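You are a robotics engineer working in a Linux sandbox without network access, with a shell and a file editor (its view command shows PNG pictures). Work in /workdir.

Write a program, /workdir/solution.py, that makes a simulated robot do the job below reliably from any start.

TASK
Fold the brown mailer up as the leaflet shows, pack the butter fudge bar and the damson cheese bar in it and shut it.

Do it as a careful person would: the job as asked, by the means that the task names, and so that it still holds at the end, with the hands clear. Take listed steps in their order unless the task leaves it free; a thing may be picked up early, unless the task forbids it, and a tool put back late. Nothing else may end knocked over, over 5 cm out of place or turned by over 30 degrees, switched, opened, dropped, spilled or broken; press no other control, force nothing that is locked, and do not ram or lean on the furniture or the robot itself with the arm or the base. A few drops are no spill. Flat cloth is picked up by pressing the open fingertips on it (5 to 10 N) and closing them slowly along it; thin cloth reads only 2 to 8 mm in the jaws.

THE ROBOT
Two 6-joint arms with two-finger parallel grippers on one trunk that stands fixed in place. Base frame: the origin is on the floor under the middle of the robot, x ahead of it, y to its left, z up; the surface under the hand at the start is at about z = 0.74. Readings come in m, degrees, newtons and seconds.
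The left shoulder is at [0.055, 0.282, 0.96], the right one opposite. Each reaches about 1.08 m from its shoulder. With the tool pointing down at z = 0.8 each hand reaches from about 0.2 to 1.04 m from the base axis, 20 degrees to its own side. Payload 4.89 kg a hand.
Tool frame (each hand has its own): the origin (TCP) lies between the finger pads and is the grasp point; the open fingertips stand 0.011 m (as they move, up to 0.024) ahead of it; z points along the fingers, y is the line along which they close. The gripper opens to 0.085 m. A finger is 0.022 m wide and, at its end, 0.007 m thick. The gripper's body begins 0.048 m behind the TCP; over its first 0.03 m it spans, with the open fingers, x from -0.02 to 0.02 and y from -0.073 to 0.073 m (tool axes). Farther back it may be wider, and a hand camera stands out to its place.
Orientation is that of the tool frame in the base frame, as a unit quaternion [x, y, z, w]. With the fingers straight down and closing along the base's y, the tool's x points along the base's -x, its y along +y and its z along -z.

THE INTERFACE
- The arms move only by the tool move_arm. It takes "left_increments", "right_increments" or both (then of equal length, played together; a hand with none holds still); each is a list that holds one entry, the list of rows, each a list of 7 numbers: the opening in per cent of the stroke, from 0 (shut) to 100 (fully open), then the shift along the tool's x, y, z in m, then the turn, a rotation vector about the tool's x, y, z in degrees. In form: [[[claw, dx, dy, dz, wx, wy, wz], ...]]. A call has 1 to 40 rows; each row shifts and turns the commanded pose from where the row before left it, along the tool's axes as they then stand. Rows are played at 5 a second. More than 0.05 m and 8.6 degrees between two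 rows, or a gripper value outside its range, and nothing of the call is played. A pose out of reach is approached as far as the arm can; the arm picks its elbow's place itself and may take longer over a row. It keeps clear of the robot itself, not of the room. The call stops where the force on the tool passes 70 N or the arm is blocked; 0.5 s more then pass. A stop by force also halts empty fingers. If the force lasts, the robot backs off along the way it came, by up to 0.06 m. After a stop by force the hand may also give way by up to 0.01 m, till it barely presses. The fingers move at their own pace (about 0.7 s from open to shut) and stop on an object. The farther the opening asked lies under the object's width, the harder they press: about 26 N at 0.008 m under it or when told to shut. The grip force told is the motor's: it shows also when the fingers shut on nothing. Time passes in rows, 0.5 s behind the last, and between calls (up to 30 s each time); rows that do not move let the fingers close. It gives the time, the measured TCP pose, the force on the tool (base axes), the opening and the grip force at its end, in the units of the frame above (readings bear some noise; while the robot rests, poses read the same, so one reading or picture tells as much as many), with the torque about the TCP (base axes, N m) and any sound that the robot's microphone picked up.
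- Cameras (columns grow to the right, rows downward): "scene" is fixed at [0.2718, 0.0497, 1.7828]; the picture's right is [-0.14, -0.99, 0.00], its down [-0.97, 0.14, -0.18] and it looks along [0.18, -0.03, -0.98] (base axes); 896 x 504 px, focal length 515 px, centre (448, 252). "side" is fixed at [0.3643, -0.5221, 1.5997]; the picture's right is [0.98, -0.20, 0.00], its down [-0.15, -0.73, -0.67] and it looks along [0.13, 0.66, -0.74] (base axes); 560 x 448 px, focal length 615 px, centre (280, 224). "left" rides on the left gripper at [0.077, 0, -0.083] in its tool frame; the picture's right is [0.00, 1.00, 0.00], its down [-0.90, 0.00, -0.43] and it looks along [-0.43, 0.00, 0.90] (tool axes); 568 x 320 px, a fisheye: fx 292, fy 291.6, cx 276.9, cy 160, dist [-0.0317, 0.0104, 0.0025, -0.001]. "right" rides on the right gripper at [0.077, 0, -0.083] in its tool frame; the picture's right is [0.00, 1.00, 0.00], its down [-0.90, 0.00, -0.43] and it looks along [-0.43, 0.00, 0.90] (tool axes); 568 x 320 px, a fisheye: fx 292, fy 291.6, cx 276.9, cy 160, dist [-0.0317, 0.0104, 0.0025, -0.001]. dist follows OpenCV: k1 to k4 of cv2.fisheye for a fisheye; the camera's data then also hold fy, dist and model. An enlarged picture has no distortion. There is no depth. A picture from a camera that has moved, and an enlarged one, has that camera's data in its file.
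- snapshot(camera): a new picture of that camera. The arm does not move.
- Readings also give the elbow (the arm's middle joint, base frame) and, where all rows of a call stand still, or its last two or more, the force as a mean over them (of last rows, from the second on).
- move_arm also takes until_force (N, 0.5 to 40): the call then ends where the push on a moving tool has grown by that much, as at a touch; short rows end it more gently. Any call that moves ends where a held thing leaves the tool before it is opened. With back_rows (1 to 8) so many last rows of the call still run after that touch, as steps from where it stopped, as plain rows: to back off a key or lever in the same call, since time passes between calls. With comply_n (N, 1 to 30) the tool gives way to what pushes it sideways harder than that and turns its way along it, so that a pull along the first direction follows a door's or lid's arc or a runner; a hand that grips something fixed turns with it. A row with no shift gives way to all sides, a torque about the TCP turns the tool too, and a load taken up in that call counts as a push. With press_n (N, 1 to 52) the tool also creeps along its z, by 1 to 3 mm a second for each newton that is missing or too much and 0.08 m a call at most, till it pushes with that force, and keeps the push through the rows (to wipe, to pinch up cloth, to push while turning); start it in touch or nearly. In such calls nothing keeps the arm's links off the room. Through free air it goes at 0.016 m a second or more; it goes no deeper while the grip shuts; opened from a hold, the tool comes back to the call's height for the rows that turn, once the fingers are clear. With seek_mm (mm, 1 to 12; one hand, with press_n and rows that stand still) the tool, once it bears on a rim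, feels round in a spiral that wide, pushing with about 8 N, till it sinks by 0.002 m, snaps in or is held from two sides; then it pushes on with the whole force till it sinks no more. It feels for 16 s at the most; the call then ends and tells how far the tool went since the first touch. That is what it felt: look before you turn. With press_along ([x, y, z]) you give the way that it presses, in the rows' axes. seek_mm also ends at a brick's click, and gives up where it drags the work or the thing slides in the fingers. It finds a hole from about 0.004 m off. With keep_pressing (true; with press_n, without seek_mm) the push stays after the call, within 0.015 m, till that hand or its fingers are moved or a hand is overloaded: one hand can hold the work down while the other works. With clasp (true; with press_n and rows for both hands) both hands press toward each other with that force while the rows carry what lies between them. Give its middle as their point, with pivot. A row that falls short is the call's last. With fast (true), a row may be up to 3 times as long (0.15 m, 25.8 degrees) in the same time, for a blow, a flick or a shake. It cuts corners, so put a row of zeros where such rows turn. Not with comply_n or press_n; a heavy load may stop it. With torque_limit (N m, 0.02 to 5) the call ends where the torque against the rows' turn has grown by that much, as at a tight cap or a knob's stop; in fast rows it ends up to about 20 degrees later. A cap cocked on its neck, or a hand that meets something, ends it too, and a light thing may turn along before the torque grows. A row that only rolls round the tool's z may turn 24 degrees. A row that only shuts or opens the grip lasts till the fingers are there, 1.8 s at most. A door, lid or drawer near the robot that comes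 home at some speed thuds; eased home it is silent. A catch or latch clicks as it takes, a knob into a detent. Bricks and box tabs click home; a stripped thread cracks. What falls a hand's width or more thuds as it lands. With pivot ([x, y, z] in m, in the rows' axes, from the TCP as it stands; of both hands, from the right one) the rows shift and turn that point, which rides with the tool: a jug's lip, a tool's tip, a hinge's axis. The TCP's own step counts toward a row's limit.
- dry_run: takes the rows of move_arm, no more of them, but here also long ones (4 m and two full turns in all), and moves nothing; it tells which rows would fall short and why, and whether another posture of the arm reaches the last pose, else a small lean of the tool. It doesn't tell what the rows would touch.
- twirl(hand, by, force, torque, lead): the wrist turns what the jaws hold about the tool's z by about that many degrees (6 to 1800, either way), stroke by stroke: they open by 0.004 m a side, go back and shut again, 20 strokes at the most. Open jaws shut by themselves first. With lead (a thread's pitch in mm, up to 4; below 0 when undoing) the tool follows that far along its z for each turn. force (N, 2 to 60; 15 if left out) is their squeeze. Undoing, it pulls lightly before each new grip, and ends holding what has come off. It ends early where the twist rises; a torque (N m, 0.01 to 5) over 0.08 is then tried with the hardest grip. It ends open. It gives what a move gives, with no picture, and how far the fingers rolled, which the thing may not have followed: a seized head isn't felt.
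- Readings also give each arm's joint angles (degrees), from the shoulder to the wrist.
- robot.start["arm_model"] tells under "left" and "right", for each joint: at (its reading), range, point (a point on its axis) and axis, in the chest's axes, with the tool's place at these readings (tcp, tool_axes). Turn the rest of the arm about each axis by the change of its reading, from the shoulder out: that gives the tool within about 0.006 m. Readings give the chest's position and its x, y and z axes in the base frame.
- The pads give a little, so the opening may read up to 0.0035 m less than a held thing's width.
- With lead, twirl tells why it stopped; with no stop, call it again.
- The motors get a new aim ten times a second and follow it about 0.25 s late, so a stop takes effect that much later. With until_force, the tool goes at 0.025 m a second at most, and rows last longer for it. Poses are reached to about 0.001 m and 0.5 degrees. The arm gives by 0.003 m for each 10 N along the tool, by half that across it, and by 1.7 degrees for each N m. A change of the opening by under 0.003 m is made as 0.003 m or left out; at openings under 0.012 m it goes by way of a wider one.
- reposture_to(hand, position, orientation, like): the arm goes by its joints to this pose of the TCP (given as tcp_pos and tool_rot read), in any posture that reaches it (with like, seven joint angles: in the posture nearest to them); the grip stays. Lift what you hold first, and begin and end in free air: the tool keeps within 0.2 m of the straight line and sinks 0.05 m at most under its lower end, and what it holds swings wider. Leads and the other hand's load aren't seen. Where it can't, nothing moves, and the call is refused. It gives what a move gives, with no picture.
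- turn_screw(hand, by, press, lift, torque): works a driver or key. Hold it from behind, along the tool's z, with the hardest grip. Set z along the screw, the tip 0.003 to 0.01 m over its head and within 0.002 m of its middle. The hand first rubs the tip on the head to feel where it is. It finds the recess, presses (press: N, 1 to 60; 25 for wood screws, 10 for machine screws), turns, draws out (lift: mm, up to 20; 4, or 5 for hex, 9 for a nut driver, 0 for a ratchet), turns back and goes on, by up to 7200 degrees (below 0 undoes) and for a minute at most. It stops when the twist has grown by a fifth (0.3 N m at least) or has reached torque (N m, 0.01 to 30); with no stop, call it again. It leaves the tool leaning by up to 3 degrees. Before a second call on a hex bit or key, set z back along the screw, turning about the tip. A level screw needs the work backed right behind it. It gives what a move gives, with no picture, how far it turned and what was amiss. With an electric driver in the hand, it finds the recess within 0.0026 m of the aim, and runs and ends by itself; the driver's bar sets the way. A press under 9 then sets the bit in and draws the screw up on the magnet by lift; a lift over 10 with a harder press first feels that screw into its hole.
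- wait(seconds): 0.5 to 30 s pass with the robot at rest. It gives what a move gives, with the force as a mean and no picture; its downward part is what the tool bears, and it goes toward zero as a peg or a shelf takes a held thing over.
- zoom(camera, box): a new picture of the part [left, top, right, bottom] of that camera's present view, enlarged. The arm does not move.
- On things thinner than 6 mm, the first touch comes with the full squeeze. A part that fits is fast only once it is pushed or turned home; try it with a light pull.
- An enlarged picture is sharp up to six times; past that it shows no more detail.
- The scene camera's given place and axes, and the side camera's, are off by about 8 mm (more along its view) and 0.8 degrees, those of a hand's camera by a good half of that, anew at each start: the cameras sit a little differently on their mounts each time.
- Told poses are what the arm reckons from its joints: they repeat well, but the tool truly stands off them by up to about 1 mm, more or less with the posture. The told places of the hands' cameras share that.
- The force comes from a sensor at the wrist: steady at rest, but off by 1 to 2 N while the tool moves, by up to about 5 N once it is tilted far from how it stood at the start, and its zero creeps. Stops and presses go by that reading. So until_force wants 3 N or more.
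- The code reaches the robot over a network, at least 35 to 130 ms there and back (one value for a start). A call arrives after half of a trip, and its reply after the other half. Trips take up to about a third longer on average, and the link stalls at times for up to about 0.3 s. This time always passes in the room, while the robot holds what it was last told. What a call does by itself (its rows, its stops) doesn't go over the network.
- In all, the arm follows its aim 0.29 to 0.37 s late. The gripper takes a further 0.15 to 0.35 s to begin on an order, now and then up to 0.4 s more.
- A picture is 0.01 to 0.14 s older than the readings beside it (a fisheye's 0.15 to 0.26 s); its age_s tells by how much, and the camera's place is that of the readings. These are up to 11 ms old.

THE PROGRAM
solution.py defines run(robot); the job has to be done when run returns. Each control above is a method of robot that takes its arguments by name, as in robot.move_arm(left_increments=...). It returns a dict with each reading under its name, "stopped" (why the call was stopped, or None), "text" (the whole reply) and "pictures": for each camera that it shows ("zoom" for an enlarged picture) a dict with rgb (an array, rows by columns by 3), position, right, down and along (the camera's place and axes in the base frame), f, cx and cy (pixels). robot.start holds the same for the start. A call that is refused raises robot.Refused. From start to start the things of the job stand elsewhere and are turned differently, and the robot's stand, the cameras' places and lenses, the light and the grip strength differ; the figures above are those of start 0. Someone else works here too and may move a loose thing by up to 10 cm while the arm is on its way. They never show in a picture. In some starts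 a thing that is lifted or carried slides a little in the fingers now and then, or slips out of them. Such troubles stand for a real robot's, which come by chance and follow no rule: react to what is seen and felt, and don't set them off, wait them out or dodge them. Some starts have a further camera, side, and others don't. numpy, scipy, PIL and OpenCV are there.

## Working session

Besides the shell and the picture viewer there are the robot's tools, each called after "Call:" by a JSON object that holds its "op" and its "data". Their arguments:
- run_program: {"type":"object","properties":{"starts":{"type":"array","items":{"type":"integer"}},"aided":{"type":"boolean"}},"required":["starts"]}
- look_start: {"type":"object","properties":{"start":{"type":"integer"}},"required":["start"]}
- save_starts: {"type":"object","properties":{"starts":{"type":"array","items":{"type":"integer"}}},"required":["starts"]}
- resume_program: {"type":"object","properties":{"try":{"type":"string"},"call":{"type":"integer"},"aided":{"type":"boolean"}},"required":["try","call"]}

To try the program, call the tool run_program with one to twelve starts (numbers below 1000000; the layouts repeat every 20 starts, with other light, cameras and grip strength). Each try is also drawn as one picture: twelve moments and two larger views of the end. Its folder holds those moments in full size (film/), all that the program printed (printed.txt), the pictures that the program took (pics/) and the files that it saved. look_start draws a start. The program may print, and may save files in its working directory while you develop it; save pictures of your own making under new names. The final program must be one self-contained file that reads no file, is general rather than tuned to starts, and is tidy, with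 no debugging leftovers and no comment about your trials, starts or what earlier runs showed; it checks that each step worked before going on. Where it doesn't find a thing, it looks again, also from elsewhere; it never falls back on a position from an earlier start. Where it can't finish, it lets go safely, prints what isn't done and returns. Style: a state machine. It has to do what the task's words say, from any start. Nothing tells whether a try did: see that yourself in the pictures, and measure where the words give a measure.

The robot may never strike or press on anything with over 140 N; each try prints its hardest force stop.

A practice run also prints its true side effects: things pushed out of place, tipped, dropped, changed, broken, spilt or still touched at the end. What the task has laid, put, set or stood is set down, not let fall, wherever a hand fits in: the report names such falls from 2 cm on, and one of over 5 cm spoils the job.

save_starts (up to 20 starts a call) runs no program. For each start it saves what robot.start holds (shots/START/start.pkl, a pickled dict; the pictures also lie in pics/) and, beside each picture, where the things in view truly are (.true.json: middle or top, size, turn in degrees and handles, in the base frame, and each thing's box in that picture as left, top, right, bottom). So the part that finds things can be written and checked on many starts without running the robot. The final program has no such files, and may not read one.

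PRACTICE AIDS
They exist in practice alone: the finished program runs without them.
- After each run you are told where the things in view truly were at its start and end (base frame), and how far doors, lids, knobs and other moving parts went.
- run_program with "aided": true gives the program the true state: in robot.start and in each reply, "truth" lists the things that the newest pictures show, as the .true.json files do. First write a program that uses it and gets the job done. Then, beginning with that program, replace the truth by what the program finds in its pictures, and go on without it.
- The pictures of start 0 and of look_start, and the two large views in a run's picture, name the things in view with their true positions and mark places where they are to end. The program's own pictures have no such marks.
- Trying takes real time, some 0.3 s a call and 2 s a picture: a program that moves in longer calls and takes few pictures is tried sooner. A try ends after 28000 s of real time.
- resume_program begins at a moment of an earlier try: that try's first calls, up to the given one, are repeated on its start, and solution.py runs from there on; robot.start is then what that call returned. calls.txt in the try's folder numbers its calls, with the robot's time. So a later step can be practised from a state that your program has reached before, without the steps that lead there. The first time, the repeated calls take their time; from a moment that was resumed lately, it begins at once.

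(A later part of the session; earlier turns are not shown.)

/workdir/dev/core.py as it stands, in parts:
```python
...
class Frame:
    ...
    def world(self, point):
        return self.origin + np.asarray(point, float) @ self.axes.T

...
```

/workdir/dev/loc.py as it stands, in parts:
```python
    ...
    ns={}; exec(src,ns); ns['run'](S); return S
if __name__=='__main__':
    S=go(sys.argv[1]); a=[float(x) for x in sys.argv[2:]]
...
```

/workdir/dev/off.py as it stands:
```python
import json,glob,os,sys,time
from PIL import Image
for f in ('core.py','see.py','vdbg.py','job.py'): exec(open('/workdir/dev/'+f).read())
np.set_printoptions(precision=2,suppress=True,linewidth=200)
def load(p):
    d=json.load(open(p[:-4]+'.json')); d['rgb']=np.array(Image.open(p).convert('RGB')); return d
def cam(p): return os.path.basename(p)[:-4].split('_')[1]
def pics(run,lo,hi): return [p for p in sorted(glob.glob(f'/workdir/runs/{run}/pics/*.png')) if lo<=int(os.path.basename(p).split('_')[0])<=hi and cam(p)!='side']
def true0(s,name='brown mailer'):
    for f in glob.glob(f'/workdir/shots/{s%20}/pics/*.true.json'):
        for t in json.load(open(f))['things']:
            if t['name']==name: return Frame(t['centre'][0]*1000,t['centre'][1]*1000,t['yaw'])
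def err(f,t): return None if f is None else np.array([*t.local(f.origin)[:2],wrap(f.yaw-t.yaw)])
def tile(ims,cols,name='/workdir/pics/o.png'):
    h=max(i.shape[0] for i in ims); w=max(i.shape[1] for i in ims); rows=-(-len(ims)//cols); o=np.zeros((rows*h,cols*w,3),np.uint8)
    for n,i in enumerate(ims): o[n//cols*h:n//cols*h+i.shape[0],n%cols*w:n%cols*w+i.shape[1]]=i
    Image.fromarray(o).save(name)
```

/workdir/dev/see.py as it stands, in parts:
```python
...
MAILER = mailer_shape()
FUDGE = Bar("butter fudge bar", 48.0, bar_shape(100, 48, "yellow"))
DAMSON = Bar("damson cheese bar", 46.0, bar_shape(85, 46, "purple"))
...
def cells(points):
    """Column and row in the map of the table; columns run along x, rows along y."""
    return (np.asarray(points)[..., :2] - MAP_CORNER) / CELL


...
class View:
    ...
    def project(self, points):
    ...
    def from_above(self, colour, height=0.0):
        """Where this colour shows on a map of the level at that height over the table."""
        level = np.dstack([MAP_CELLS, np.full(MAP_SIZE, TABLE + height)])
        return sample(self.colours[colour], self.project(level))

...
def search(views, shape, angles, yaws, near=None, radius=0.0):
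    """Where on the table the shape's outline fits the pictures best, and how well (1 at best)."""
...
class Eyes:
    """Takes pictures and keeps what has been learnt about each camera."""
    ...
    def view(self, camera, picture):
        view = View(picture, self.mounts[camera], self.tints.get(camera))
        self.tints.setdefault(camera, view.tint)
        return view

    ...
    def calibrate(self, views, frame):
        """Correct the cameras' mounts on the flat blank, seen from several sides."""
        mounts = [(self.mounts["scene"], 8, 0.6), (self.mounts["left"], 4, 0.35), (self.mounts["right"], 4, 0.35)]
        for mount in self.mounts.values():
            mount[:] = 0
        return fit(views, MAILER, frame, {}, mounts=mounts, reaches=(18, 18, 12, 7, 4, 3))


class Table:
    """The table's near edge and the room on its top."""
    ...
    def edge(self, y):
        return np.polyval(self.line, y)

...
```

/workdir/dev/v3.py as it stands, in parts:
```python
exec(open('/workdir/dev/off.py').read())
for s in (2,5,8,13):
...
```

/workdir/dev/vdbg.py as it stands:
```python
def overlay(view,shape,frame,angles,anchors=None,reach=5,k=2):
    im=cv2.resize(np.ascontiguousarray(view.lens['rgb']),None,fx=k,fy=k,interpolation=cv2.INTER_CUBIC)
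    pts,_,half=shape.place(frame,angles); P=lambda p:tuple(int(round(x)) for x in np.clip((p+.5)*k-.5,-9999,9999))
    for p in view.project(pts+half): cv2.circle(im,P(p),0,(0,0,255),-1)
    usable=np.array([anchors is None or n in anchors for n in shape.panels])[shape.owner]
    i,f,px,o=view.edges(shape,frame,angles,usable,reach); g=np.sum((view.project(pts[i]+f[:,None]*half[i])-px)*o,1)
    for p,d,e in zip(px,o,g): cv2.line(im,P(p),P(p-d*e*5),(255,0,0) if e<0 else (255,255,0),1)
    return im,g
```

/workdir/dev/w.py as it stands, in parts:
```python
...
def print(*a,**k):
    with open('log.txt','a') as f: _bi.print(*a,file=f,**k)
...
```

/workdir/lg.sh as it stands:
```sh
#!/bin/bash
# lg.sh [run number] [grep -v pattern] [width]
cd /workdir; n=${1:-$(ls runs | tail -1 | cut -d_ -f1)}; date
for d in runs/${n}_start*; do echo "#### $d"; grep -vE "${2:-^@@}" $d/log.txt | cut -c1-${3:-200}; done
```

Call:
{"op": "run_program", "data": {"starts": [2,5,8,13,19], "aided": true}}

```text
start 2: the program ran to its end; ended at 473 s after 307 calls; force stops 0; side effects: none; picture: runs/029_start2/film.png
truly, at the start (base frame, m): brown mailer middle [0.499, -0.126, 0.741], turned 66.0 degrees; butter fudge bar middle [0.57, 0.188, 0.75], turned -156.0 degrees; brown mailer inside top [0.495, -0.125, 0.743], turned 66.0 degrees; damson cheese bar middle [0.634, -0.382, 0.75], turned -32.0 degrees; brown mailer left front ear middle [0.535, -0.27, 0.741], turned to -0.0 degrees (shut 90.0, open 0.0); brown mailer left inner wall middle [0.418, -0.309, 0.741], turned to 0.0 degrees (shut 90.0, open 0.0); brown mailer left wall top middle [0.433, -0.276, 0.741], turned to 0.0 degrees (shut 90.0, open 0.0); brown mailer front wall middle [0.583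, -0.164, 0.741], turned to 0.0 degrees (shut 90.0, open 0.0); brown mailer right inner wall middle [0.58, 0.057, 0.741], turned to 0.0 degrees (shut 90.0, open 0.0); brown mailer left outer wall middle [0.448, -0.242, 0.741], turned to -0.0 degrees (shut 90.0, open 0.0); brown mailer right wall top middle [0.566, 0.023, 0.741], turned to 0.0 degrees (shut 90.0, open 0.0); brown mailer right outer wall middle [0.551, -0.01, 0.741], turned to -0.0 degrees (shut 90.0, open 0.0); brown mailer right back ear middle [0.463, 0.017, 0.741], turned to 0.0 degrees (shut 90.0, open 0.0); brown mailer right lid wing middle [0.375, 0.046, 0.741], turned to 0.0 degrees (shut 90.0, open 0.0); brown mailer right front ear middle [0.63, -0.057, 0.741], turned to -0.0 degrees (shut 90.0, open 0.0); leaflet middle [0.885, -0.096, 0.873], turned -88.0 degrees
truly, at the end (base frame, m): brown mailer middle [0.495, -0.108, 0.741], turned 69.0 degrees; butter fudge bar middle [0.57, 0.188, 0.75], turned -156.0 degrees; brown mailer inside top [0.492, -0.106, 0.743], turned 69.0 degrees; damson cheese bar middle [0.663, -0.435, 0.75], turned -33.0 degrees; brown mailer left front ear middle [0.54, -0.248, 0.742], turned to 0.0 degrees (shut 90.0, open 0.0); brown mailer left wall top middle [0.438, -0.261, 0.742], turned to -0.0 degrees (shut 90.0, open 0.0); brown mailer left outer wall middle [0.451, -0.227, 0.742], turned to 0.0 degrees (shut 90.0, open 0.0); brown mailer left inner wall middle [0.425, -0.295, 0.742], turned to -0.0 degrees (shut 90.0, open 0.0); brown mailer right inner wall middle [0.565, 0.08, 0.742], turned to 0.0 degrees (shut 90.0, open 0.0); brown mailer front wall middle [0.582, -0.14, 0.742], turned to 0.0 degrees (shut 90.0, open 0.0); brown mailer left back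 ear middle [0.369, -0.185, 0.742], turned to 0.0 degrees (shut 90.0, open 0.0); brown mailer right wall top middle [0.553, 0.046, 0.742], turned to 0.0 degrees (shut 90.0, open 0.0); brown mailer right back ear middle [0.451, 0.033, 0.742], turned to 0.0 degrees (shut 90.0, open 0.0); brown mailer right outer wall middle [0.54, 0.011, 0.742], turned to 0.0 degrees (shut 90.0, open 0.0); brown mailer right lid wing middle [0.361, 0.057, 0.742], turned to 0.0 degrees (shut 90.0, open 0.0); brown mailer back wall middle [0.409, -0.075, 0.741], turned to -0.0 degrees (shut 90.0, open 0.0)
truly, parts that move: brown mailer left front ear turns from 90 (shut) to 0 (open) degrees: -0 at the start, -0 to -0 on the way, 0 at the end; brown mailer left inner wall turns from 90 (shut) to 0 (open) degrees: 0 at the start, 0 to 0 on the way, -0 at the end; brown mailer left wall top turns from 90 (shut) to 0 (open) degrees: 0 at the start, 0 to 0 on the way, -0 at the end; brown mailer front wall turns from 90 (shut) to 0 (open) degrees: 0 at the start, 0 to 0 on the way, 0 at the end; brown mailer right inner wall turns from 90 (shut) to 0 (open) degrees: 0 at the start, 0 to 0 on the way, 0 at the end; brown mailer left outer wall turns from 90 (shut) to 0 (open) degrees: -0 at the start, -0 to -0 on the way, 0 at the end; brown mailer right wall top turns from 90 (shut) to 0 (open) degrees: 0 at the start, 0 to 0 on the way, 0 at the end; brown mailer right outer wall turns from 90 (shut) to 0 (open) degrees: -0 at the start, -0 to -0 on the way, 0 at the end

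start 5: the program ran to its end; ended at 73 s after 46 calls; force stops 0; side effects: none; picture: runs/029_start5/film.png
truly, at the start (base frame, m): brown mailer middle [0.59, 0.139, 0.741], turned -103.0 degrees; butter fudge bar middle [0.734, 0.37, 0.75], turned 165.0 degrees; brown mailer inside top [0.594, 0.138, 0.743], turned -103.0 degrees; damson cheese bar middle [0.732, -0.195, 0.75], turned 179.0 degrees; brown mailer left inner wall middle [0.634, 0.334, 0.741], turned to 0.0 degrees (shut 90.0, open 0.0); brown mailer right inner wall middle [0.547, -0.056, 0.741], turned to 0.0 degrees (shut 90.0, open 0.0); brown mailer left wall top middle [0.626, 0.299, 0.741], turned to 0.0 degrees (shut 90.0, open 0.0); brown mailer right wall top middle [0.555, -0.021, 0.741], turned to 0.0 degrees (shut 90.0, open 0.0); brown mailer left outer wall middle [0.618, 0.263, 0.741], turned to -0.0 degrees (shut 90.0, open 0.0); brown mailer right outer wall middle [0.563, 0.015, 0.741], turned to -0.0 degrees (shut 90.0, open 0.0); brown mailer left back ear middle [0.705, 0.232, 0.741], turned to 0.0 degrees (shut 90.0, open 0.0); brown mailer right back ear middle [0.654, 0.006, 0.741], turned to 0.0 degrees (shut 90.0, open 0.0); brown mailer left front ear middle [0.527, 0.272, 0.741], turned to -0.0 degrees (shut 90.0, open 0.0); brown mailer right front ear middle [0.476, 0.045, 0.741], turned to -0.0 degrees (shut 90.0, open 0.0); brown mailer left lid wing middle [0.793, 0.203, 0.741], turned to 0.0 degrees (shut 90.0, open 0.0); brown mailer right lid wing middle [0.747, -0.006, 0.741], turned to 0.0 degrees (shut 90.0, open 0.0)
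truly, at the end (base frame, m): brown mailer middle [0.482, -0.011, 0.742], turned -92.0 degrees; butter fudge bar middle [0.734, 0.37, 0.75], turned 165.0 degrees; brown mailer inside top [0.486, -0.011, 0.743], turned -92.0 degrees; damson cheese bar middle [0.694, -0.256, 0.75], turned 179.0 degrees; brown mailer left inner wall middle [0.488, 0.189, 0.742], turned to -0.0 degrees (shut 90.0, open 0.0); brown mailer left wall top middle [0.487, 0.153, 0.742], turned to -0.0 degrees (shut 90.0, open 0.0); brown mailer right inner wall middle [0.476, -0.211, 0.742], turned to -0.0 degrees (shut 90.0, open 0.0); brown mailer left outer wall middle [0.486, 0.116, 0.742], turned to 0.0 degrees (shut 90.0, open 0.0); brown mailer right wall top middle [0.478, -0.175, 0.742], turned to 0.0 degrees (shut 90.0, open 0.0); brown mailer left back ear middle [0.577, 0.102, 0.742], turned to 0.1 degrees (shut 90.0, open 0.0); brown mailer right outer wall middle [0.479, -0.138, 0.742], turned to 0.0 degrees (shut 90.0, open 0.0); brown mailer right back ear middle [0.57, -0.13, 0.742], turned to 0.0 degrees (shut 90.0, open 0.0); brown mailer left front ear middle [0.395, 0.108, 0.742], turned to 0.1 degrees (shut 90.0, open 0.0); brown mailer left lid wing middle [0.669, 0.09, 0.742], turned to 0.0 degrees (shut 90.0, open 0.0); brown mailer right lid wing middle [0.663, -0.124, 0.742], turned to 0.0 degrees (shut 90.0, open 0.0); brown mailer right front ear middle [0.388, -0.125, 0.742], turned to 0.0 degrees (shut 90.0, open 0.0)
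truly, parts that move: brown mailer left inner wall turns from 90 (shut) to 0 (open) degrees: 0 at the start, 0 to 0 on the way, -0 at the end; brown mailer right inner wall turns from 90 (shut) to 0 (open) degrees: 0 at the start, 0 to 0 on the way, -0 at the end; brown mailer left wall top turns from 90 (shut) to 0 (open) degrees: 0 at the start, 0 to 0 on the way, -0 at the end; brown mailer right wall top turns from 90 (shut) to 0 (open) degrees: 0 at the start, 0 to 0 on the way, 0 at the end; brown mailer left outer wall turns from 90 (shut) to 0 (open) degrees: -0 at the start, -0 to -0 on the way, 0 at the end; brown mailer right outer wall turns from 90 (shut) to 0 (open) degrees: -0 at the start, -0 to -0 on the way, 0 at the end; brown mailer left back ear turns from 90 (shut) to 0 (open) degrees: 0 at the start, 0 to 0.1 on the way, 0.1 at the end; brown mailer right back ear turns from 90 (shut) to 0 (open) degrees: 0 at the start, 0 to 0 on the way, 0 at the end

start 8: the program ran to its end; ended at 515 s after 289 calls; force stops 0; side effects: none; picture: runs/029_start8/film.png
truly, at the start (base frame, m): brown mailer middle [0.662, -0.16, 0.741], turned 0.0 degrees; butter fudge bar middle [0.773, 0.239, 0.75], turned 101.0 degrees; brown mailer inside top [0.662, -0.156, 0.743], turned 0.0 degrees; damson cheese bar middle [0.721, -0.452, 0.75], turned -132.0 degrees; brown mailer tuck flap middle [0.66, 0.111, 0.741], turned to -0.0 degrees (shut 90.0, open 0.0); brown mailer lid middle [0.661, 0.024, 0.741], turned to -0.0 degrees (shut 90.0, open 0.0); brown mailer left lid wing middle [0.554, 0.024, 0.741], turned to 0.0 degrees (shut 90.0, open 0.0); brown mailer right lid wing middle [0.767, 0.025, 0.741], turned to 0.0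 degrees (shut 90.0, open 0.0); brown mailer back wall middle [0.661, -0.067, 0.741], turned to -0.0 degrees (shut 90.0, open 0.0); brown mailer left back ear middle [0.545, -0.069, 0.741], turned to 0.0 degrees (shut 90.0, open 0.0); brown mailer right back ear middle [0.777, -0.068, 0.741], turned to 0.0 degrees (shut 90.0, open 0.0); brown mailer left front ear middle [0.546, -0.252, 0.741], turned to -0.0 degrees (shut 90.0, open 0.0); brown mailer front wall middle [0.662, -0.252, 0.741], turned to 0.0 degrees (shut 90.0, open 0.0); brown mailer left outer wall middle [0.535, -0.16, 0.741], turned to -0.0 degrees (shut 90.0, open 0.0); brown mailer right outer wall middle [0.789, -0.159, 0.741], turned to -0.0 degrees (shut 90.0, open 0.0); brown mailer left wall top middle [0.498, -0.161, 0.741], turned to 0.0 degrees (shut 90.0, open 0.0)
truly, at the end (base frame, m): brown mailer middle [0.455, -0.039, 0.742], turned -29.0 degrees; butter fudge bar middle [0.773, 0.239, 0.75], turned 101.0 degrees; brown mailer inside top [0.457, -0.036, 0.743], turned -29.0 degrees; damson cheese bar middle [0.721, -0.452, 0.75], turned -132.0 degrees; brown mailer tuck flap middle [0.585, 0.198, 0.742], turned to 0.0 degrees (shut 90.0, open 0.0); brown mailer left lid wing middle [0.449, 0.173, 0.742], turned to 0.0 degrees (shut 90.0, open 0.0); brown mailer lid middle [0.543, 0.122, 0.742], turned to 0.0 degrees (shut 90.0, open 0.0); brown mailer right front ear middle [0.513, -0.175, 0.742], turned to 0.1 degrees (shut 90.0, open 0.0); brown mailer right wall top middle [0.598, -0.118, 0.742], turned to 0.0 degrees (shut 90.0, open 0.0); brown mailer right inner wall middle [0.63, -0.135, 0.742], turned to -0.0 degrees (shut 90.0, open 0.0); brown mailer back wall middle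 [0.499, 0.042, 0.741], turned to -0.0 degrees (shut 90.0, open 0.0); brown mailer right outer wall middle [0.566, -0.1, 0.742], turned to 0.0 degrees (shut 90.0, open 0.0); brown mailer left back ear middle [0.396, 0.097, 0.742], turned to 0.0 degrees (shut 90.0, open 0.0); brown mailer right lid wing middle [0.637, 0.071, 0.742], turned to 0.0 degrees (shut 90.0, open 0.0); brown mailer front wall middle [0.41, -0.12, 0.742], turned to 0.1 degrees (shut 90.0, open 0.0); brown mailer right back ear middle [0.6, -0.015, 0.742], turned to 0.1 degrees (shut 90.0, open 0.0)
truly, parts that move: brown mailer tuck flap turns from 90 (shut) to 0 (open) degrees: -0 at the start, -0 to -0 on the way, 0 at the end; brown mailer lid turns from 90 (shut) to 0 (open) degrees: -0 at the start, -0 to -0 on the way, 0 at the end; brown mailer left lid wing turns from 90 (shut) to 0 (open) degrees: 0 at the start, 0 to 0 on the way, 0 at the end; brown mailer right lid wing turns from 90 (shut) to 0 (open) degrees: 0 at the start, 0 to 0 on the way, 0 at the end; brown mailer back wall turns from 90 (shut) to 0 (open) degrees: -0 at the start, -0 to -0 on the way, -0 at the end; brown mailer left back ear turns from 90 (shut) to 0 (open) degrees: 0 at the start, 0 to 0.1 on the way, 0 at the end; brown mailer right back ear turns from 90 (shut) to 0 (open) degrees: 0 at the start, 0 to 0.1 on the way, 0.1 at the end; brown mailer left front ear turns from 90 (shut) to 0 (open) degrees: -0 at the start, -0 to -0 on the way, 0 at the end

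start 13: the program ran to its end; ended at 457 s after 287 calls; force stops 0; side effects: none; picture: runs/029_start13/film.png
truly, at the start (base frame, m): brown mailer middle [0.381, -0.046, 0.741], turned -59.0 degrees; butter fudge bar middle [0.53, 0.222, 0.75], turned 154.0 degrees; brown mailer inside top [0.385, -0.044, 0.743], turned -59.0 degrees; damson cheese bar middle [0.513, -0.349, 0.75], turned -139.0 degrees; brown mailer right inner wall middle [0.486, -0.217, 0.741], turned to 0.0 degrees (shut 90.0, open 0.0); brown mailer left lid wing middle [0.483, 0.141, 0.741], turned to 0.0 degrees (shut 90.0, open 0.0); brown mailer tuck flap middle [0.612, 0.095, 0.741], turned to -0.0 degrees (shut 90.0, open 0.0); brown mailer lid middle [0.538, 0.05, 0.741], turned to -0.0 degrees (shut 90.0, open 0.0); brown mailer right wall top middle [0.467, -0.186, 0.741], turned to 0.0 degrees (shut 90.0, open 0.0); brown mailer left back ear middle [0.399, 0.101, 0.741], turned to 0.0 degrees (shut 90.0, open 0.0); brown mailer right outer wall middle [0.448, -0.154, 0.741], turned to -0.0 degrees (shut 90.0, open 0.0); brown mailer back wall middle [0.461, 0.002, 0.741], turned to -0.0 degrees (shut 90.0, open 0.0); leaflet middle [0.802, 0.044, 0.873], turned -76.0 degrees; brown mailer right back ear middle [0.52, -0.098, 0.741], turned to 0.0 degrees (shut 90.0, open 0.0); brown mailer right lid wing middle [0.594, -0.041, 0.741], turned to 0.0 degrees (shut 90.0, open 0.0); brown mailer right front ear middle [0.364, -0.193, 0.741], turned to -0.0 degrees (shut 90.0, open 0.0)
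truly, at the end (base frame, m): brown mailer middle [0.38, -0.041, 0.741], turned -60.0 degrees; butter fudge bar middle [0.53, 0.222, 0.75], turned 154.0 degrees; brown mailer inside top [0.383, -0.039, 0.743], turned -60.0 degrees; damson cheese bar middle [0.513, -0.349, 0.75], turned -139.0 degrees; brown mailer right inner wall middle [0.481, -0.213, 0.742], turned to -0.0 degrees (shut 90.0, open 0.0); brown mailer left lid wing middle [0.484, 0.145, 0.742], turned to 0.0 degrees (shut 90.0, open 0.0); brown mailer right wall top middle [0.463, -0.182, 0.742], turned to -0.0 degrees (shut 90.0, open 0.0); brown mailer left back ear middle [0.399, 0.106, 0.742], turned to 0.0 degrees (shut 90.0, open 0.0); brown mailer right outer wall middle [0.444, -0.15, 0.742], turned to 0.0 degrees (shut 90.0, open 0.0); brown mailer right front ear middle [0.36, -0.187, 0.742], turned to 0.0 degrees (shut 90.0, open 0.0); brown mailer lid middle [0.538, 0.053, 0.741], turned to 0.0 degrees (shut 90.0, open 0.0); brown mailer left wall top middle [0.296, 0.101, 0.742], turned to 0.0 degrees (shut 90.0, open 0.0); brown mailer left inner wall middle [0.278, 0.132, 0.742], turned to -0.0 degrees (shut 90.0, open 0.0); brown mailer right back ear middle [0.517, -0.094, 0.742], turned to 0.0 degrees (shut 90.0, open 0.0); brown mailer left outer wall middle [0.315, 0.069, 0.742], turned to 0.0 degrees (shut 90.0, open 0.0); brown mailer tuck flap middle [0.613, 0.097, 0.741], turned to -0.0 degrees (shut 90.0, open 0.0)
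truly, parts that move: brown mailer right inner wall turns from 90 (shut) to 0 (open) degrees: 0 at the start, 0 to 0 on the way, -0 at the end; brown mailer left lid wing turns from 90 (shut) to 0 (open) degrees: 0 at the start, 0 to 0 on the way, 0 at the end; brown mailer tuck flap turns from 90 (shut) to 0 (open) degrees: -0 at the start, -0 to -0 on the way, -0 at the end; brown mailer lid turns from 90 (shut) to 0 (open) degrees: -0 at the start, -0 to -0 on the way, 0 at the end; brown mailer right wall top turns from 90 (shut) to 0 (open) degrees: 0 at the start, 0 to 0 on the way, -0 at the end; brown mailer left back ear turns from 90 (shut) to 0 (open) degrees: 0 at the start, 0 to 0 on the way, 0 at the end; brown mailer right outer wall turns from 90 (shut) to 0 (open) degrees: -0 at the start, -0 to -0 on the way, 0 at the end; brown mailer back wall turns from 90 (shut) to 0 (open) degrees: -0 at the start, -0 to -0 on the way, -0 at the end

start 19: the program ran to its end; ended at 522 s after 273 calls; force stops 0; side effects: none; picture: runs/029_start19/film.png
truly, at the start (base frame, m): brown mailer middle [0.522, -0.148, 0.741], turned 24.0 degrees; butter fudge bar middle [0.581, 0.275, 0.75], turned 5.0 degrees; brown mailer inside top [0.52, -0.144, 0.743], turned 24.0 degrees; damson cheese bar middle [0.684, -0.334, 0.75], turned 31.0 degrees; brown mailer right lid wing middle [0.546, 0.064, 0.741], turned to 0.0 degrees (shut 90.0, open 0.0); brown mailer right back ear middle [0.592, -0.017, 0.741], turned to 0.0 degrees (shut 90.0, open 0.0); brown mailer lid middle [0.448, 0.02, 0.741], turned to -0.0 degrees (shut 90.0, open 0.0); brown mailer tuck flap middle [0.413, 0.1, 0.741], turned to -0.0 degrees (shut 90.0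, open 0.0); brown mailer back wall middle [0.485, -0.063, 0.741], turned to -0.0 degrees (shut 90.0, open 0.0); brown mailer front wall middle [0.559, -0.232, 0.741], turned to 0.0 degrees (shut 90.0, open 0.0); brown mailer right outer wall middle [0.638, -0.097, 0.741], turned to -0.0 degrees (shut 90.0, open 0.0); brown mailer right front ear middle [0.665, -0.184, 0.741], turned to -0.0 degrees (shut 90.0, open 0.0); brown mailer right wall top middle [0.672, -0.082, 0.741], turned to 0.0 degrees (shut 90.0, open 0.0); brown mailer right inner wall middle [0.705, -0.067, 0.741], turned to 0.0 degrees (shut 90.0, open 0.0); brown mailer left front ear middle [0.452, -0.278, 0.741], turned to -0.0 degrees (shut 90.0, open 0.0); brown mailer left lid wing middle [0.35, -0.022, 0.741], turned to 0.0 degrees (shut 90.0, open 0.0)
truly, at the end (base frame, m): brown mailer middle [0.451, -0.048, 0.741], turned 3.0 degrees; butter fudge bar middle [0.581, 0.275, 0.75], turned 5.0 degrees; brown mailer inside top [0.451, -0.044, 0.743], turned 3.0 degrees; damson cheese bar middle [0.684, -0.334, 0.75], turned 31.0 degrees; brown mailer right lid wing middle [0.549, 0.14, 0.742], turned to 0.0 degrees (shut 90.0, open 0.0); brown mailer tuck flap middle [0.439, 0.222, 0.741], turned to 0.0 degrees (shut 90.0, open 0.0); brown mailer lid middle [0.443, 0.135, 0.742], turned to -0.0 degrees (shut 90.0, open 0.0); brown mailer right front ear middle [0.571, -0.134, 0.742], turned to 0.0 degrees (shut 90.0, open 0.0); brown mailer front wall middle [0.455, -0.14, 0.742], turned to 0.1 degrees (shut 90.0, open 0.0); brown mailer right back ear middle [0.563, 0.048, 0.742], turned to 0.0 degrees (shut 90.0, open 0.0); brown mailer back wall middle [0.447, 0.045, 0.742], turned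 to 0.0 degrees (shut 90.0, open 0.0); brown mailer left lid wing middle [0.336, 0.131, 0.742], turned to 0.0 degrees (shut 90.0, open 0.0); brown mailer right outer wall middle [0.578, -0.042, 0.742], turned to 0.0 degrees (shut 90.0, open 0.0); brown mailer left front ear middle [0.339, -0.144, 0.742], turned to 0.0 degrees (shut 90.0, open 0.0); brown mailer right wall top middle [0.614, -0.041, 0.742], turned to -0.0 degrees (shut 90.0, open 0.0); brown mailer right inner wall middle [0.651, -0.039, 0.742], turned to -0.0 degrees (shut 90.0, open 0.0)
truly, parts that move: brown mailer right lid wing turns from 90 (shut) to 0 (open) degrees: 0 at the start, 0 to 0 on the way, 0 at the end; brown mailer right back ear turns from 90 (shut) to 0 (open) degrees: 0 at the start, 0 to 0 on the way, 0 at the end; brown mailer lid turns from 90 (shut) to 0 (open) degrees: -0 at the start, -0 to -0 on the way, -0 at the end; brown mailer tuck flap turns from 90 (shut) to 0 (open) degrees: -0 at the start, -0 to -0 on the way, 0 at the end; brown mailer back wall turns from 90 (shut) to 0 (open) degrees: -0 at the start, -0 to -0 on the way, 0 at the end; brown mailer front wall turns from 90 (shut) to 0 (open) degrees: 0 at the start, 0 to 0.1 on the way, 0.1 at the end; brown mailer right outer wall turns from 90 (shut) to 0 (open) degrees: -0 at the start, -0 to -0 on the way, 0 at the end; brown mailer right front ear turns from 90 (shut) to 0 (open) degrees: -0 at the start, -0 to -0 on the way, 0 at the end
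```

```bash
cd /workdir && ./lg.sh
```

```text
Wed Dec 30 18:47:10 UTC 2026
#### runs/029_start13
== survey try0 call 0 t=0 cpu=0
  fit#10 b n7 moved 7.4 err -0.9,1.3,0.3
  mounts {'scene': [-3.73, -4.69, -8.41, 0.75, -0.78, -0.61], 'left': [2.27, -6.42, -3.18, -0.25, -0.3, 0.26], 'right': [0.56, 2.23, 2.28, 0.38, -0.23, 0.45]}
  edge 0.0 230.0 bars ['-390.7,203.3,-28.0', '-2.1,-10.1,-5.0']
  box [381.6 -44.6] -58.7 unease 3.91 clear 24
== lay out try0 call 10 t=9 cpu=5
  fit#12 b n1 moved 0.9 err -1.3,0.5,0.3
  fit#20 b n2 moved 4.8 err -1.2,0.7,-0.0
  fit#22 b n1 moved 1.3 err -1.7,-0.4,-0.1
  fit#30 b n2 moved 4.7 err -1.1,0.7,-0.1
  fit#32 b n1 moved 1.7 err -2.3,-0.5,-0.1
  fit#41 b n2 moved 4.9 err -0.9,0.6,-0.1
  fit#43 b n1 moved 1.6 err -1.9,-0.6,-0.1
  fit#52 b n2 moved 4.4 err -0.1,0.7,-0.1
  fit#54 b n1 moved 1.3 err -1.0,-0.0,-0.2
  fit#62 b n2 moved 4.3 err -0.1,1.1,-0.1
  fit#64 b n1 moved 1.9 err -1.4,-0.1,-0.2
  fit#73 b n2 moved 4.0 err -0.3,1.0,-0.2
Could not lay the blank out: the blank does not come to lie square.
== lay out try1 call 77 t=123 cpu=11
  fit#79 b n1 moved 1.6 err -0.9,-0.4,-0.2
  fit#88 b n2 moved 3.9 err -0.3,1.1,-0.2
  fit#90 b n1 moved 1.6 err -0.9,-0.4,-0.2
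  fit#99 b n2 moved 2.2 err -0.9,0.7,-0.3
  fit#101 b n1 moved 1.9 err -1.7,-1.0,-0.4
  fit#110 b n2 moved 2.3 err -0.7,0.8,-0.4
  fit#112 b n1 moved 1.5 err -1.6,-0.4,-0.4
  fit#121 b n2 moved 2.3 err -0.7,0.6,-0.4
  fit#123 b n1 moved 1.7 err -2.0,-0.3,-0.4
  fit#132 b n2 moved 2.2 err -0.8,0.8,-0.4
  fit#134 b n1 moved 2.0 err -1.5,-1.0,-0.4
  fit#143 b n2 moved 2.3 err -0.7,0.7,-0.4
Could not lay the blank out: the blank does not come to lie square.
== lay out try2 call 147 t=234 cpu=17
  fit#149 b n1 moved 1.5 err -1.6,-0.4,-0.4
  fit#158 b n2 moved 2.0 err -1.1,0.6,-0.4
  fit#160 b n1 moved 1.3 err -1.9,-0.4,-0.4
  fit#169 b n2 moved 2.0 err -0.9,0.7,-0.4
  fit#171 b n1 moved 1.5 err -1.5,-0.5,-0.5
  fit#180 b n2 moved 2.4 err -0.8,0.1,-0.5
  fit#182 b n1 moved 1.0 err -1.8,-0.2,-0.5
  fit#191 b n2 moved 1.7 err -1.2,0.7,-0.5
  fit#193 b n1 moved 1.1 err -1.8,-0.1,-0.5
  fit#202 b n2 moved 1.7 err -1.2,0.8,-0.4
  fit#204 b n1 moved 1.5 err -1.7,-0.6,-0.5
  fit#213 b n2 moved 1.9 err -1.0,0.6,-0.5
Could not lay the blank out: the blank does not come to lie square.
== lay out try3 call 217 t=345 cpu=24
  fit#219 b n1 moved 1.7 err -2.3,-0.5,-0.5
  fit#228 b n2 moved 1.0 err -0.9,0.4,-0.6
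  fit#230 b n1 moved 1.3 err -1.5,-0.6,-0.6
  fit#239 b n2 moved 0.9 err -1.0,0.5,-0.6
  fit#241 b n1 moved 1.1 err -1.6,-0.5,-0.6
  fit#250 b n2 moved 1.7 err -1.8,0.6,-0.6
  fit#252 b n1 moved 1.4 err -2.0,-0.7,-0.6
  fit#261 b n2 moved 1.4 err -1.4,0.8,-0.6
  fit#263 b n1 moved 1.4 err -2.1,-0.3,-0.7
  fit#272 b n2 moved 1.0 err -0.9,0.7,-0.6
  fit#274 b n1 moved 2.1 err -2.2,-0.8,-0.7
  fit#283 b n2 moved 1.1 err -1.2,0.7,0.4
Could not lay the blank out: the blank does not come to lie square.
Not done: lay the blank out; raise the front wall; raise the back wall; crease the back wall; crease the front wall; fold the right ears in; fold the left ears in; square the walls; raise the left wal
#### runs/029_start19
== survey try0 call 0 t=0 cpu=0
  fit#10 b n7 moved 5.4 err -0.5,0.1,-0.6
  mounts {'scene': [-7.02, 6.48, 4.61, -0.93, -0.5, 0.77], 'left': [6.24, -2.37, -2.7, -0.11, -0.0, -0.03], 'right': [0.08, -0.06, -9.71, -0.04, 0.64, 0.16]}
  edge 0.0 330.0 bars ['284.2,-549.9,-11.0', '-2.4,3.8,-1.0']
  box [ 521.5 -148.1] 23.4 unease 14.17 clear 90
== lay out try0 call 10 t=9 cpu=4
  fit#12 b n1 moved 0.3 err -0.5,0.2,-0.7
  fit#21 b n2 moved 2.2 err 0.3,-0.9,-0.5
  fit#23 b n1 moved 1.0 err -0.6,-1.0,-0.6
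  fit#31 b n2 moved 2.5 err 0.1,-0.7,-0.6
  fit#33 b n1 moved 1.6 err -1.2,-0.8,-0.7
  fit#41 b n2 moved 6.5 err 0.2,-0.9,-0.1
  fit#43 b n1 moved 1.4 err -0.9,-0.5,-0.2
  fit#52 b n2 moved 8.7 err 0.2,-0.6,-0.4
  fit#54 b n1 moved 1.3 err -0.7,-0.1,-0.5
  fit#63 b n2 moved 7.3 err 0.5,-0.7,-0.7
  fit#65 b n1 moved 1.6 err -0.9,-0.6,-0.7
  fit#74 b n2 moved 6.3 err 0.9,-0.3,0.2
Could not lay the blank out: the blank does not come to lie square.
== lay out try1 call 78 t=142 cpu=11
  fit#80 b n1 moved 1.5 err -0.3,-0.4,0.1
  fit#89 b n2 moved 6.2 err -0.0,-1.0,0.0
  fit#91 b n1 moved 1.2 err -1.0,-0.7,-0.1
  fit#99 b n2 moved 4.1 err 0.6,-0.5,-0.3
  fit#101 b n1 moved 1.4 err -0.6,-0.2,-0.4
  fit#109 b n2 moved 2.2 err 0.2,-0.2,-0.6
  fit#111 b n1 moved 1.3 err -0.9,0.2,-0.7
  fit#119 b n2 moved 1.6 err 0.6,-0.2,-0.7
  fit#121 b n1 moved 1.7 err -0.8,0.3,-0.9
  fit#129 b n2 moved 1.5 err 0.5,-0.9,0.1
  fit#131 b n1 moved 1.7 err -0.9,-0.6,-0.0
  fit#139 b n2 moved 1.9 err -0.0,-0.4,-0.1
Could not lay the blank out: the blank does not come to lie square.
== lay out try2 call 143 t=269 cpu=17
  fit#145 b n1 moved 1.1 err -0.9,-0.1,-0.2
  fit#153 b n2 moved 2.2 err -0.0,-0.7,-0.5
  fit#155 b n1 moved 1.7 err -1.5,-0.4,-0.6
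  fit#163 b n2 moved 2.9 err 0.3,-0.6,-0.6
  fit#165 b n1 moved 1.0 err -0.5,-0.6,-0.7
  fit#173 b n2 moved 3.8 err -0.2,-0.4,-0.8
  fit#175 b n1 moved 0.8 err -0.9,-0.6,-0.8
  fit#184 b n2 moved 2.9 err 0.7,-0.5,0.2
  fit#186 b n1 moved 1.2 err -0.3,-0.5,0.1
  fit#194 b n2 moved 3.2 err 0.5,-0.4,0.2
  fit#196 b n1 moved 1.3 err -0.7,-0.2,0.1
  fit#205 b n2 moved 3.3 err 0.6,-0.4,0.1
Could not lay the blank out: the blank does not come to lie square.
== lay out try3 call 209 t=396 cpu=23
  fit#211 b n1 moved 0.6 err 0.2,-0.4,-0.0
  fit#219 b n2 moved 3.9 err 0.2,-0.5,-0.0
  fit#221 b n1 moved 1.4 err -0.9,-0.0,-0.1
  fit#229 b n2 moved 4.2 err 0.0,-0.5,-0.1
  fit#231 b n1 moved 1.1 err -0.9,-0.4,-0.2
  fit#239 b n2 moved 5.2 err 0.2,-0.1,-0.2
  fit#241 b n1 moved 1.0 err -0.6,-0.4,-0.2
  fit#249 b n2 moved 6.0 err 0.7,-0.5,-0.4
  fit#251 b n1 moved 1.3 err -0.4,-0.2,-0.4
  fit#259 b n2 moved 6.7 err 0.2,-0.2,-0.5
  fit#261 b n1 moved 1.5 err -1.0,0.2,-0.6
  fit#269 b n2 moved 8.3 err 0.3,-0.3,-0.8
Could not lay the blank out: the blank does not come to lie square.
Not done: lay the blank out; raise the front wall; raise the back wall; crease the back wall; crease the front wall; fold the right ears in; fold the left ears in; square the walls; raise the left wal
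#### runs/029_start2
== survey try0 call 0 t=0 cpu=0
  fit#10 b n7 moved 6.7 err -0.2,-0.3,-0.1
  mounts {'scene': [0.29, -0.21, -1.96, 0.38, -0.46, -0.7], 'left': [1.78, -0.13, 1.04, 0.19, -1.01, 0.44], 'right': [-2.49, -0.09, -5.55, 0.02, 0.32, 0.21]}
  edge -0.0 278.0 bars ['-70.1,486.6,66.0', '-6.1,-1.5,-4.0']
  box [ 499.2 -126.3] 65.9 unease 19.49 clear 32
== lay out try0 call 10 t=10 cpu=5
  fit#12 d n1 moved 13.2 err 0.6,-0.5,-0.8
  fit#14 d n1 moved -1.0 err None
  fit#18 d n1 moved 9.4 err 0.7,-0.7,-0.8
  fit#28 d n1 moved 3.5 err -1.8,-0.2,0.0
  fit#30 b n1 moved 1.7 err 0.1,1.2,-0.0
  fit#38 b n2 moved 3.8 err 1.4,-0.5,0.3
  fit#40 b n1 moved 1.5 err 1.5,1.0,0.3
  fit#49 b n2 moved 3.8 err 1.4,-0.3,0.3
  fit#51 b n1 moved 1.1 err 1.7,0.7,0.3
  fit#60 b n2 moved 3.6 err 1.2,-0.3,0.3
  fit#62 b n1 moved 1.4 err 1.9,0.7,0.4
  fit#71 b n2 moved 3.9 err 1.5,-0.3,0.3
  fit#73 b n1 moved 1.6 err 1.2,0.8,0.5
  fit#82 b n2 moved 4.0 err 1.5,-0.2,0.3
  fit#84 b n1 moved 1.0 err 1.9,0.7,0.3
  fit#93 b n2 moved 3.8 err 1.3,-0.3,0.3
Could not lay the blank out: the blank does not come to lie square.
== lay out try1 call 97 t=152 cpu=13
  fit#99 b n1 moved 1.1 err 1.9,0.6,0.3
  fit#108 b n2 moved 3.7 err 1.2,-0.3,0.3
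  fit#110 b n1 moved 1.2 err 1.9,0.7,0.3
  fit#119 b n2 moved 3.9 err 1.5,-0.3,0.3
  fit#121 b n1 moved 0.3 err 1.6,-0.1,0.3
  fit#130 b n2 moved 3.9 err 1.4,-0.3,0.3
  fit#132 b n1 moved 1.3 err 1.8,0.9,0.3
  fit#141 b n2 moved 3.9 err 1.5,-0.3,0.3
  fit#143 b n1 moved 1.3 err 2.0,0.8,0.3
  fit#152 b n2 moved 3.9 err 1.4,-0.2,0.3
  fit#154 b n1 moved 1.1 err 1.9,0.7,0.3
  fit#163 b n2 moved 4.0 err 1.7,-0.4,0.3
Could not lay the blank out: the blank does not come to lie square.
== lay out try2 call 167 t=259 cpu=19
  fit#169 b n1 moved 1.4 err 1.9,0.9,0.3
  fit#178 b n2 moved 3.7 err 1.4,-0.4,0.3
  fit#180 b n1 moved 1.6 err 1.7,1.1,0.3
  fit#189 b n2 moved 3.6 err 1.2,-0.4,0.3
  fit#191 b n1 moved 1.3 err 1.5,0.8,0.3
  fit#200 b n2 moved 3.8 err 1.5,-0.4,0.3
  fit#202 b n1 moved 1.2 err 1.7,0.7,0.3
  fit#211 b n2 moved 3.9 err 1.6,-0.4,0.3
  fit#213 b n1 moved 1.6 err 1.8,1.1,0.4
  fit#222 b n2 moved 3.7 err 1.2,-0.3,0.3
  fit#224 b n1 moved 1.2 err 1.5,0.8,0.3
  fit#233 b n2 moved 3.7 err 1.3,-0.4,0.3
Could not lay the blank out: the blank does not come to lie square.
== lay out try3 call 237 t=366 cpu=26
  fit#239 b n1 moved 1.4 err 2.1,0.8,0.3
  fit#248 b n2 moved 4.1 err 1.6,-0.2,0.3
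  fit#250 b n1 moved 1.0 err 2.0,0.7,0.3
  fit#259 b n2 moved 3.8 err 1.4,-0.3,0.3
  fit#261 b n1 moved 1.2 err 1.8,0.8,0.3
  fit#270 b n2 moved 3.9 err 1.6,-0.5,0.3
  fit#272 b n1 moved 1.7 err 1.8,1.1,0.3
  fit#281 b n2 moved 3.7 err 1.3,-0.3,0.3
  fit#283 b n1 moved 1.5 err 2.0,1.0,0.3
  fit#292 b n2 moved 3.7 err 1.3,-0.4,0.3
  fit#294 b n1 moved 0.9 err 1.5,0.5,0.3
  fit#303 b n2 moved 3.7 err 1.4,-0.5,0.3
Could not lay the blank out: the blank does not come to lie square.
Not done: lay the blank out; raise the front wall; raise the back wall; crease the back wall; crease the front wall; fold the right ears in; fold the left ears in; square the walls; raise the left wal
#### runs/029_start5
== survey try0 call 0 t=0 cpu=0
  fit#10 b n7 moved 6.0 err 0.2,-0.1,0.8
  mounts {'scene': [0.85, 5.53, -5.3, 0.03, 0.12, 0.32], 'left': [-1.02, -0.63, 0.4, 0.24, 0.35, -0.8], 'right': [-2.47, -1.24, -7.79, 0.0, 0.11, -0.33]}
  edge -0.01 380.0 bars ['-340.2,412.0,15.0', '4.1,-2.9,1.0']
  box [589.9 138.8] -102.2 unease 5.13 clear 12
== lay out try0 call 10 t=9 cpu=4
  fit#12 d n1 moved 9.5 err -2.0,0.8,-0.2
  fit#14 d n1 moved 1.4 err -2.1,0.4,0.3
  fit#24 d n1 moved 1.9 err -1.6,0.6,-0.3
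  fit#26 b n1 moved 1.6 err 1.1,-1.1,0.9
  fit#35 b n2 moved 6.7 err 0.4,-0.4,0.6
  fit#37 b n1 moved 0.6 err 0.6,0.2,0.6
  fit#46 b n2 moved 5.3 err 0.5,0.3,0.7
  box [482.3 -11.5] -91.3 unease 0.37 clear 120
stopped at raise front call 46
#### runs/029_start8
== survey try0 call 0 t=0 cpu=0
  fit#10 b n7 moved 4.5 err 0.8,0.2,0.8
  mounts {'scene': [0.12, 0.66, 7.81, 0.3, 0.16, -0.95], 'left': [0.69, 2.14, 0.36, 0.16, 0.24, -0.61], 'right': [-0.4, 1.88, -5.19, -0.35, 0.01, -0.48]}
  edge -0.008 379.0 bars ['-246.5,-183.3,79.0', '-5.6,-11.7,0.0']
  box [ 662.8 -159.8] 0.8 unease 11.35 clear 11
== lay out try0 call 10 t=9 cpu=5
  fit#12 b n1 moved 1.2 err 2.0,-0.1,0.8
  fit#20 b n2 moved 2.4 err 1.6,-0.2,0.5
  fit#22 b n1 moved 0.6 err 1.8,-0.7,0.4
  fit#31 b n2 moved 1.3 err 1.9,-0.3,0.5
  fit#33 b n1 moved 0.8 err 2.0,0.4,0.4
  fit#42 b n2 moved 6.0 err 1.8,-0.4,0.0
  fit#44 b n1 moved 1.4 err 1.9,0.7,-0.1
  fit#53 b n2 moved 5.5 err 0.9,-0.7,0.8
  fit#55 b n1 moved 1.1 err 1.0,0.2,0.7
  fit#64 b n2 moved 9.5 err 1.6,-0.4,0.8
  fit#66 b n1 moved 1.3 err 1.8,0.6,0.7
  fit#75 b n2 moved 5.6 err 1.8,-0.8,0.4
Could not lay the blank out: the blank does not come to lie square.
== lay out try1 call 79 t=141 cpu=12
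  fit#81 b n1 moved 1.7 err 1.9,0.6,0.3
  fit#90 b n2 moved 6.3 err 1.3,-1.1,0.2
  fit#92 b n1 moved 1.4 err 1.2,0.1,0.1
  fit#101 b n2 moved 5.7 err 0.8,-0.9,0.1
  fit#103 b n1 moved 1.7 err 1.1,0.5,-0.0
  fit#112 b n2 moved 6.0 err 1.0,-0.5,0.1
  fit#114 b n1 moved 1.8 err 1.5,0.8,-0.1
  fit#123 b n2 moved 4.7 err 1.5,-1.0,0.9
  fit#125 b n1 moved 1.3 err 1.5,-0.0,0.7
  fit#134 b n2 moved 3.0 err 0.9,-0.4,0.7
  fit#136 b n1 moved 1.3 err 1.2,0.6,0.6
  fit#145 b n2 moved 2.7 err 0.9,-1.0,0.6
Could not lay the blank out: the blank does not come to lie square.
== lay out try2 call 149 t=266 cpu=18
  fit#151 b n1 moved 1.0 err 1.0,-0.3,0.5
  fit#160 b n2 moved 2.4 err 1.6,-0.7,0.6
  fit#162 b n1 moved 2.0 err 1.6,1.0,0.4
  fit#171 b n2 moved 2.5 err 1.0,-1.1,0.4
  fit#173 b n1 moved 1.6 err 1.4,0.1,0.3
  fit#182 b n2 moved 2.9 err 1.3,-0.7,0.4
  fit#184 b n1 moved 1.1 err 1.4,0.2,0.2
  fit#193 b n2 moved 2.8 err 1.0,-0.8,0.3
  fit#195 b n1 moved 1.8 err 1.0,0.7,0.1
  fit#204 b n2 moved 2.3 err 1.0,-1.3,0.2
  fit#206 b n1 moved 1.9 err 1.5,0.1,0.1
  fit#215 b n2 moved 2.0 err 1.8,-0.8,0.2
Could not lay the blank out: the blank does not come to lie square.
== lay out try3 call 219 t=391 cpu=24
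  fit#221 b n1 moved 1.0 err 1.9,-0.2,0.0
  fit#230 b n2 moved 1.9 err 1.8,-0.8,0.2
  fit#232 b n1 moved 1.6 err 1.6,0.3,-0.0
  fit#241 b n2 moved 1.4 err 1.5,-0.6,0.1
  fit#243 b n1 moved 1.0 err 1.6,0.1,-0.1
  fit#252 b n2 moved 1.3 err 1.3,-0.7,1.0
  fit#254 b n1 moved 1.8 err 1.6,0.8,0.8
  fit#263 b n2 moved 1.1 err 1.1,-0.4,0.9
  fit#265 b n1 moved 1.4 err 1.0,0.7,0.8
  fit#274 b n2 moved 1.4 err 1.3,-1.4,0.8
  fit#276 b n1 moved 1.7 err 1.4,-0.1,0.7
  fit#285 b n2 moved 1.1 err 0.9,-0.9,0.8
Could not lay the blank out: the blank does not come to lie square.
Not done: lay the blank out; raise the front wall; raise the back wall; crease the back wall; crease the front wall; fold the right ears in; fold the left ears in; square the walls; raise the left wal
```

```bash
cd /workdir && cat > dev/v4.py <<'EOF'
exec(open('/workdir/dev/off.py').read())
def survey(run,s):
    E=Eyes(None)
    for p in pics(run,0,0): E.view(cam(p),load(p))
    P=[p for p in pics(run,1,14)][:7]; P=P[-1:]+P[:-1]; V=[E.view(cam(p),load(p)) for p in P]
    g,sc=search(V,MAILER,{},np.arange(-180,180,4)); return E,V,E.calibrate(V,g)
if __name__=='__main__':
  ims=[]
  for s in (2,5,8,13,19):
    E,V,f=survey(f'029_start{s}',s)
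    y=sum(v.from_above('yellow',20) for v in V); t=sum(v.from_above('table') for v in V); pu=sum(v.from_above('purple',20) for v in V)
    im=np.clip(np.dstack([y*60,t*35,pu*60]),0,255).astype(np.uint8)
    for b in (FUDGE,DAMSON):
        g,sc=search(V,b.shape,{},np.arange(-90,90,6)); tr=true0(s,b.name); print(s,b.name,round(sc,2),g.origin[:2],tr.origin[:2])
        cv2.circle(im,tuple(int(x) for x in cells(g.origin)),12,(255,255,255))
    T=Table(V,[(MAILER,f)]); 
    for yy in (-700,700): pass
    cv2.line(im,*[tuple(int(x) for x in cells([T.edge(yy),yy])) for yy in (-700,700)],(255,255,0))
    ims.append(im)
  tile([cv2.resize(i,None,fx=1.2,fy=1.2) for i in ims],5)
EOF
python3 dev/v4.py
```

```text
2 butter fudge bar 0.53 [ 832. -228.] [570. 188.]
2 damson cheese bar 0.5 [ 628. -380.] [ 634. -382.]
5 butter fudge bar 0.53 [ 956. -116.] [734. 370.]
5 damson cheese bar 0.46 [ 728. -192.] [ 732. -195.]
8 butter fudge bar 0.57 [1000.   32.] [773. 239.]
8 damson cheese bar 0.51 [ 716. -440.] [ 721. -452.]
13 butter fudge bar 0.57 [ 792. -132.] [530. 222.]
13 damson cheese bar 0.46 [ 508. -340.] [ 513. -349.]
19 butter fudge bar 0.55 [ 912. -248.] [581. 275.]
19 damson cheese bar 0.48 [ 680. -332.] [ 684. -334.]
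```

View /workdir/pics/o.png

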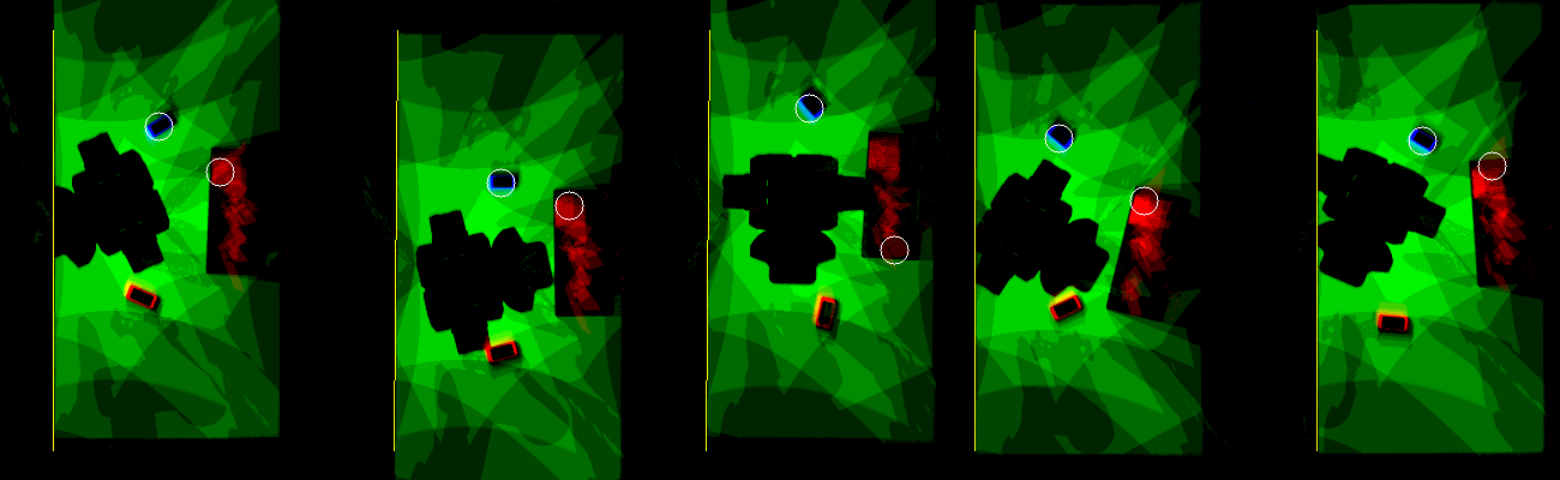

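```bash
cd /workdir && cat > dev/v5.py <<'EOF'
exec(open('/workdir/dev/v4.py').read().split("if __name__")[0])
ims=[]
for s in (2,8,13):
    E,V,f=survey(f'029_start{s}',s)
    for b in (FUDGE,DAMSON):
      tr=true0(s,b.name)
      for v in (V[0],V[3+(b is DAMSON)],V[5+(b is DAMSON)]):
        c=v.project(tr.world((0,0,15))).astype(int); k=24 if v is V[0] else 48
        M=np.array([[60/k,0,60-c[0]*60/k],[0,60/k,60-c[1]*60/k]])
        a=cv2.warpAffine(v.lens['rgb'],M,(120,120)); m=np.dstack([v.colours['yellow']*255,v.colours['table']*160,v.colours['purple']*255+v.colours['card']*90]).clip(0,255).astype(np.uint8)
        ims+=[np.hstack([a,cv2.warpAffine(m,M,(120,120),flags=cv2.INTER_NEAREST)])]
tile(ims,6)
EOF
python3 dev/v5.py
```

```text
(no output)
```

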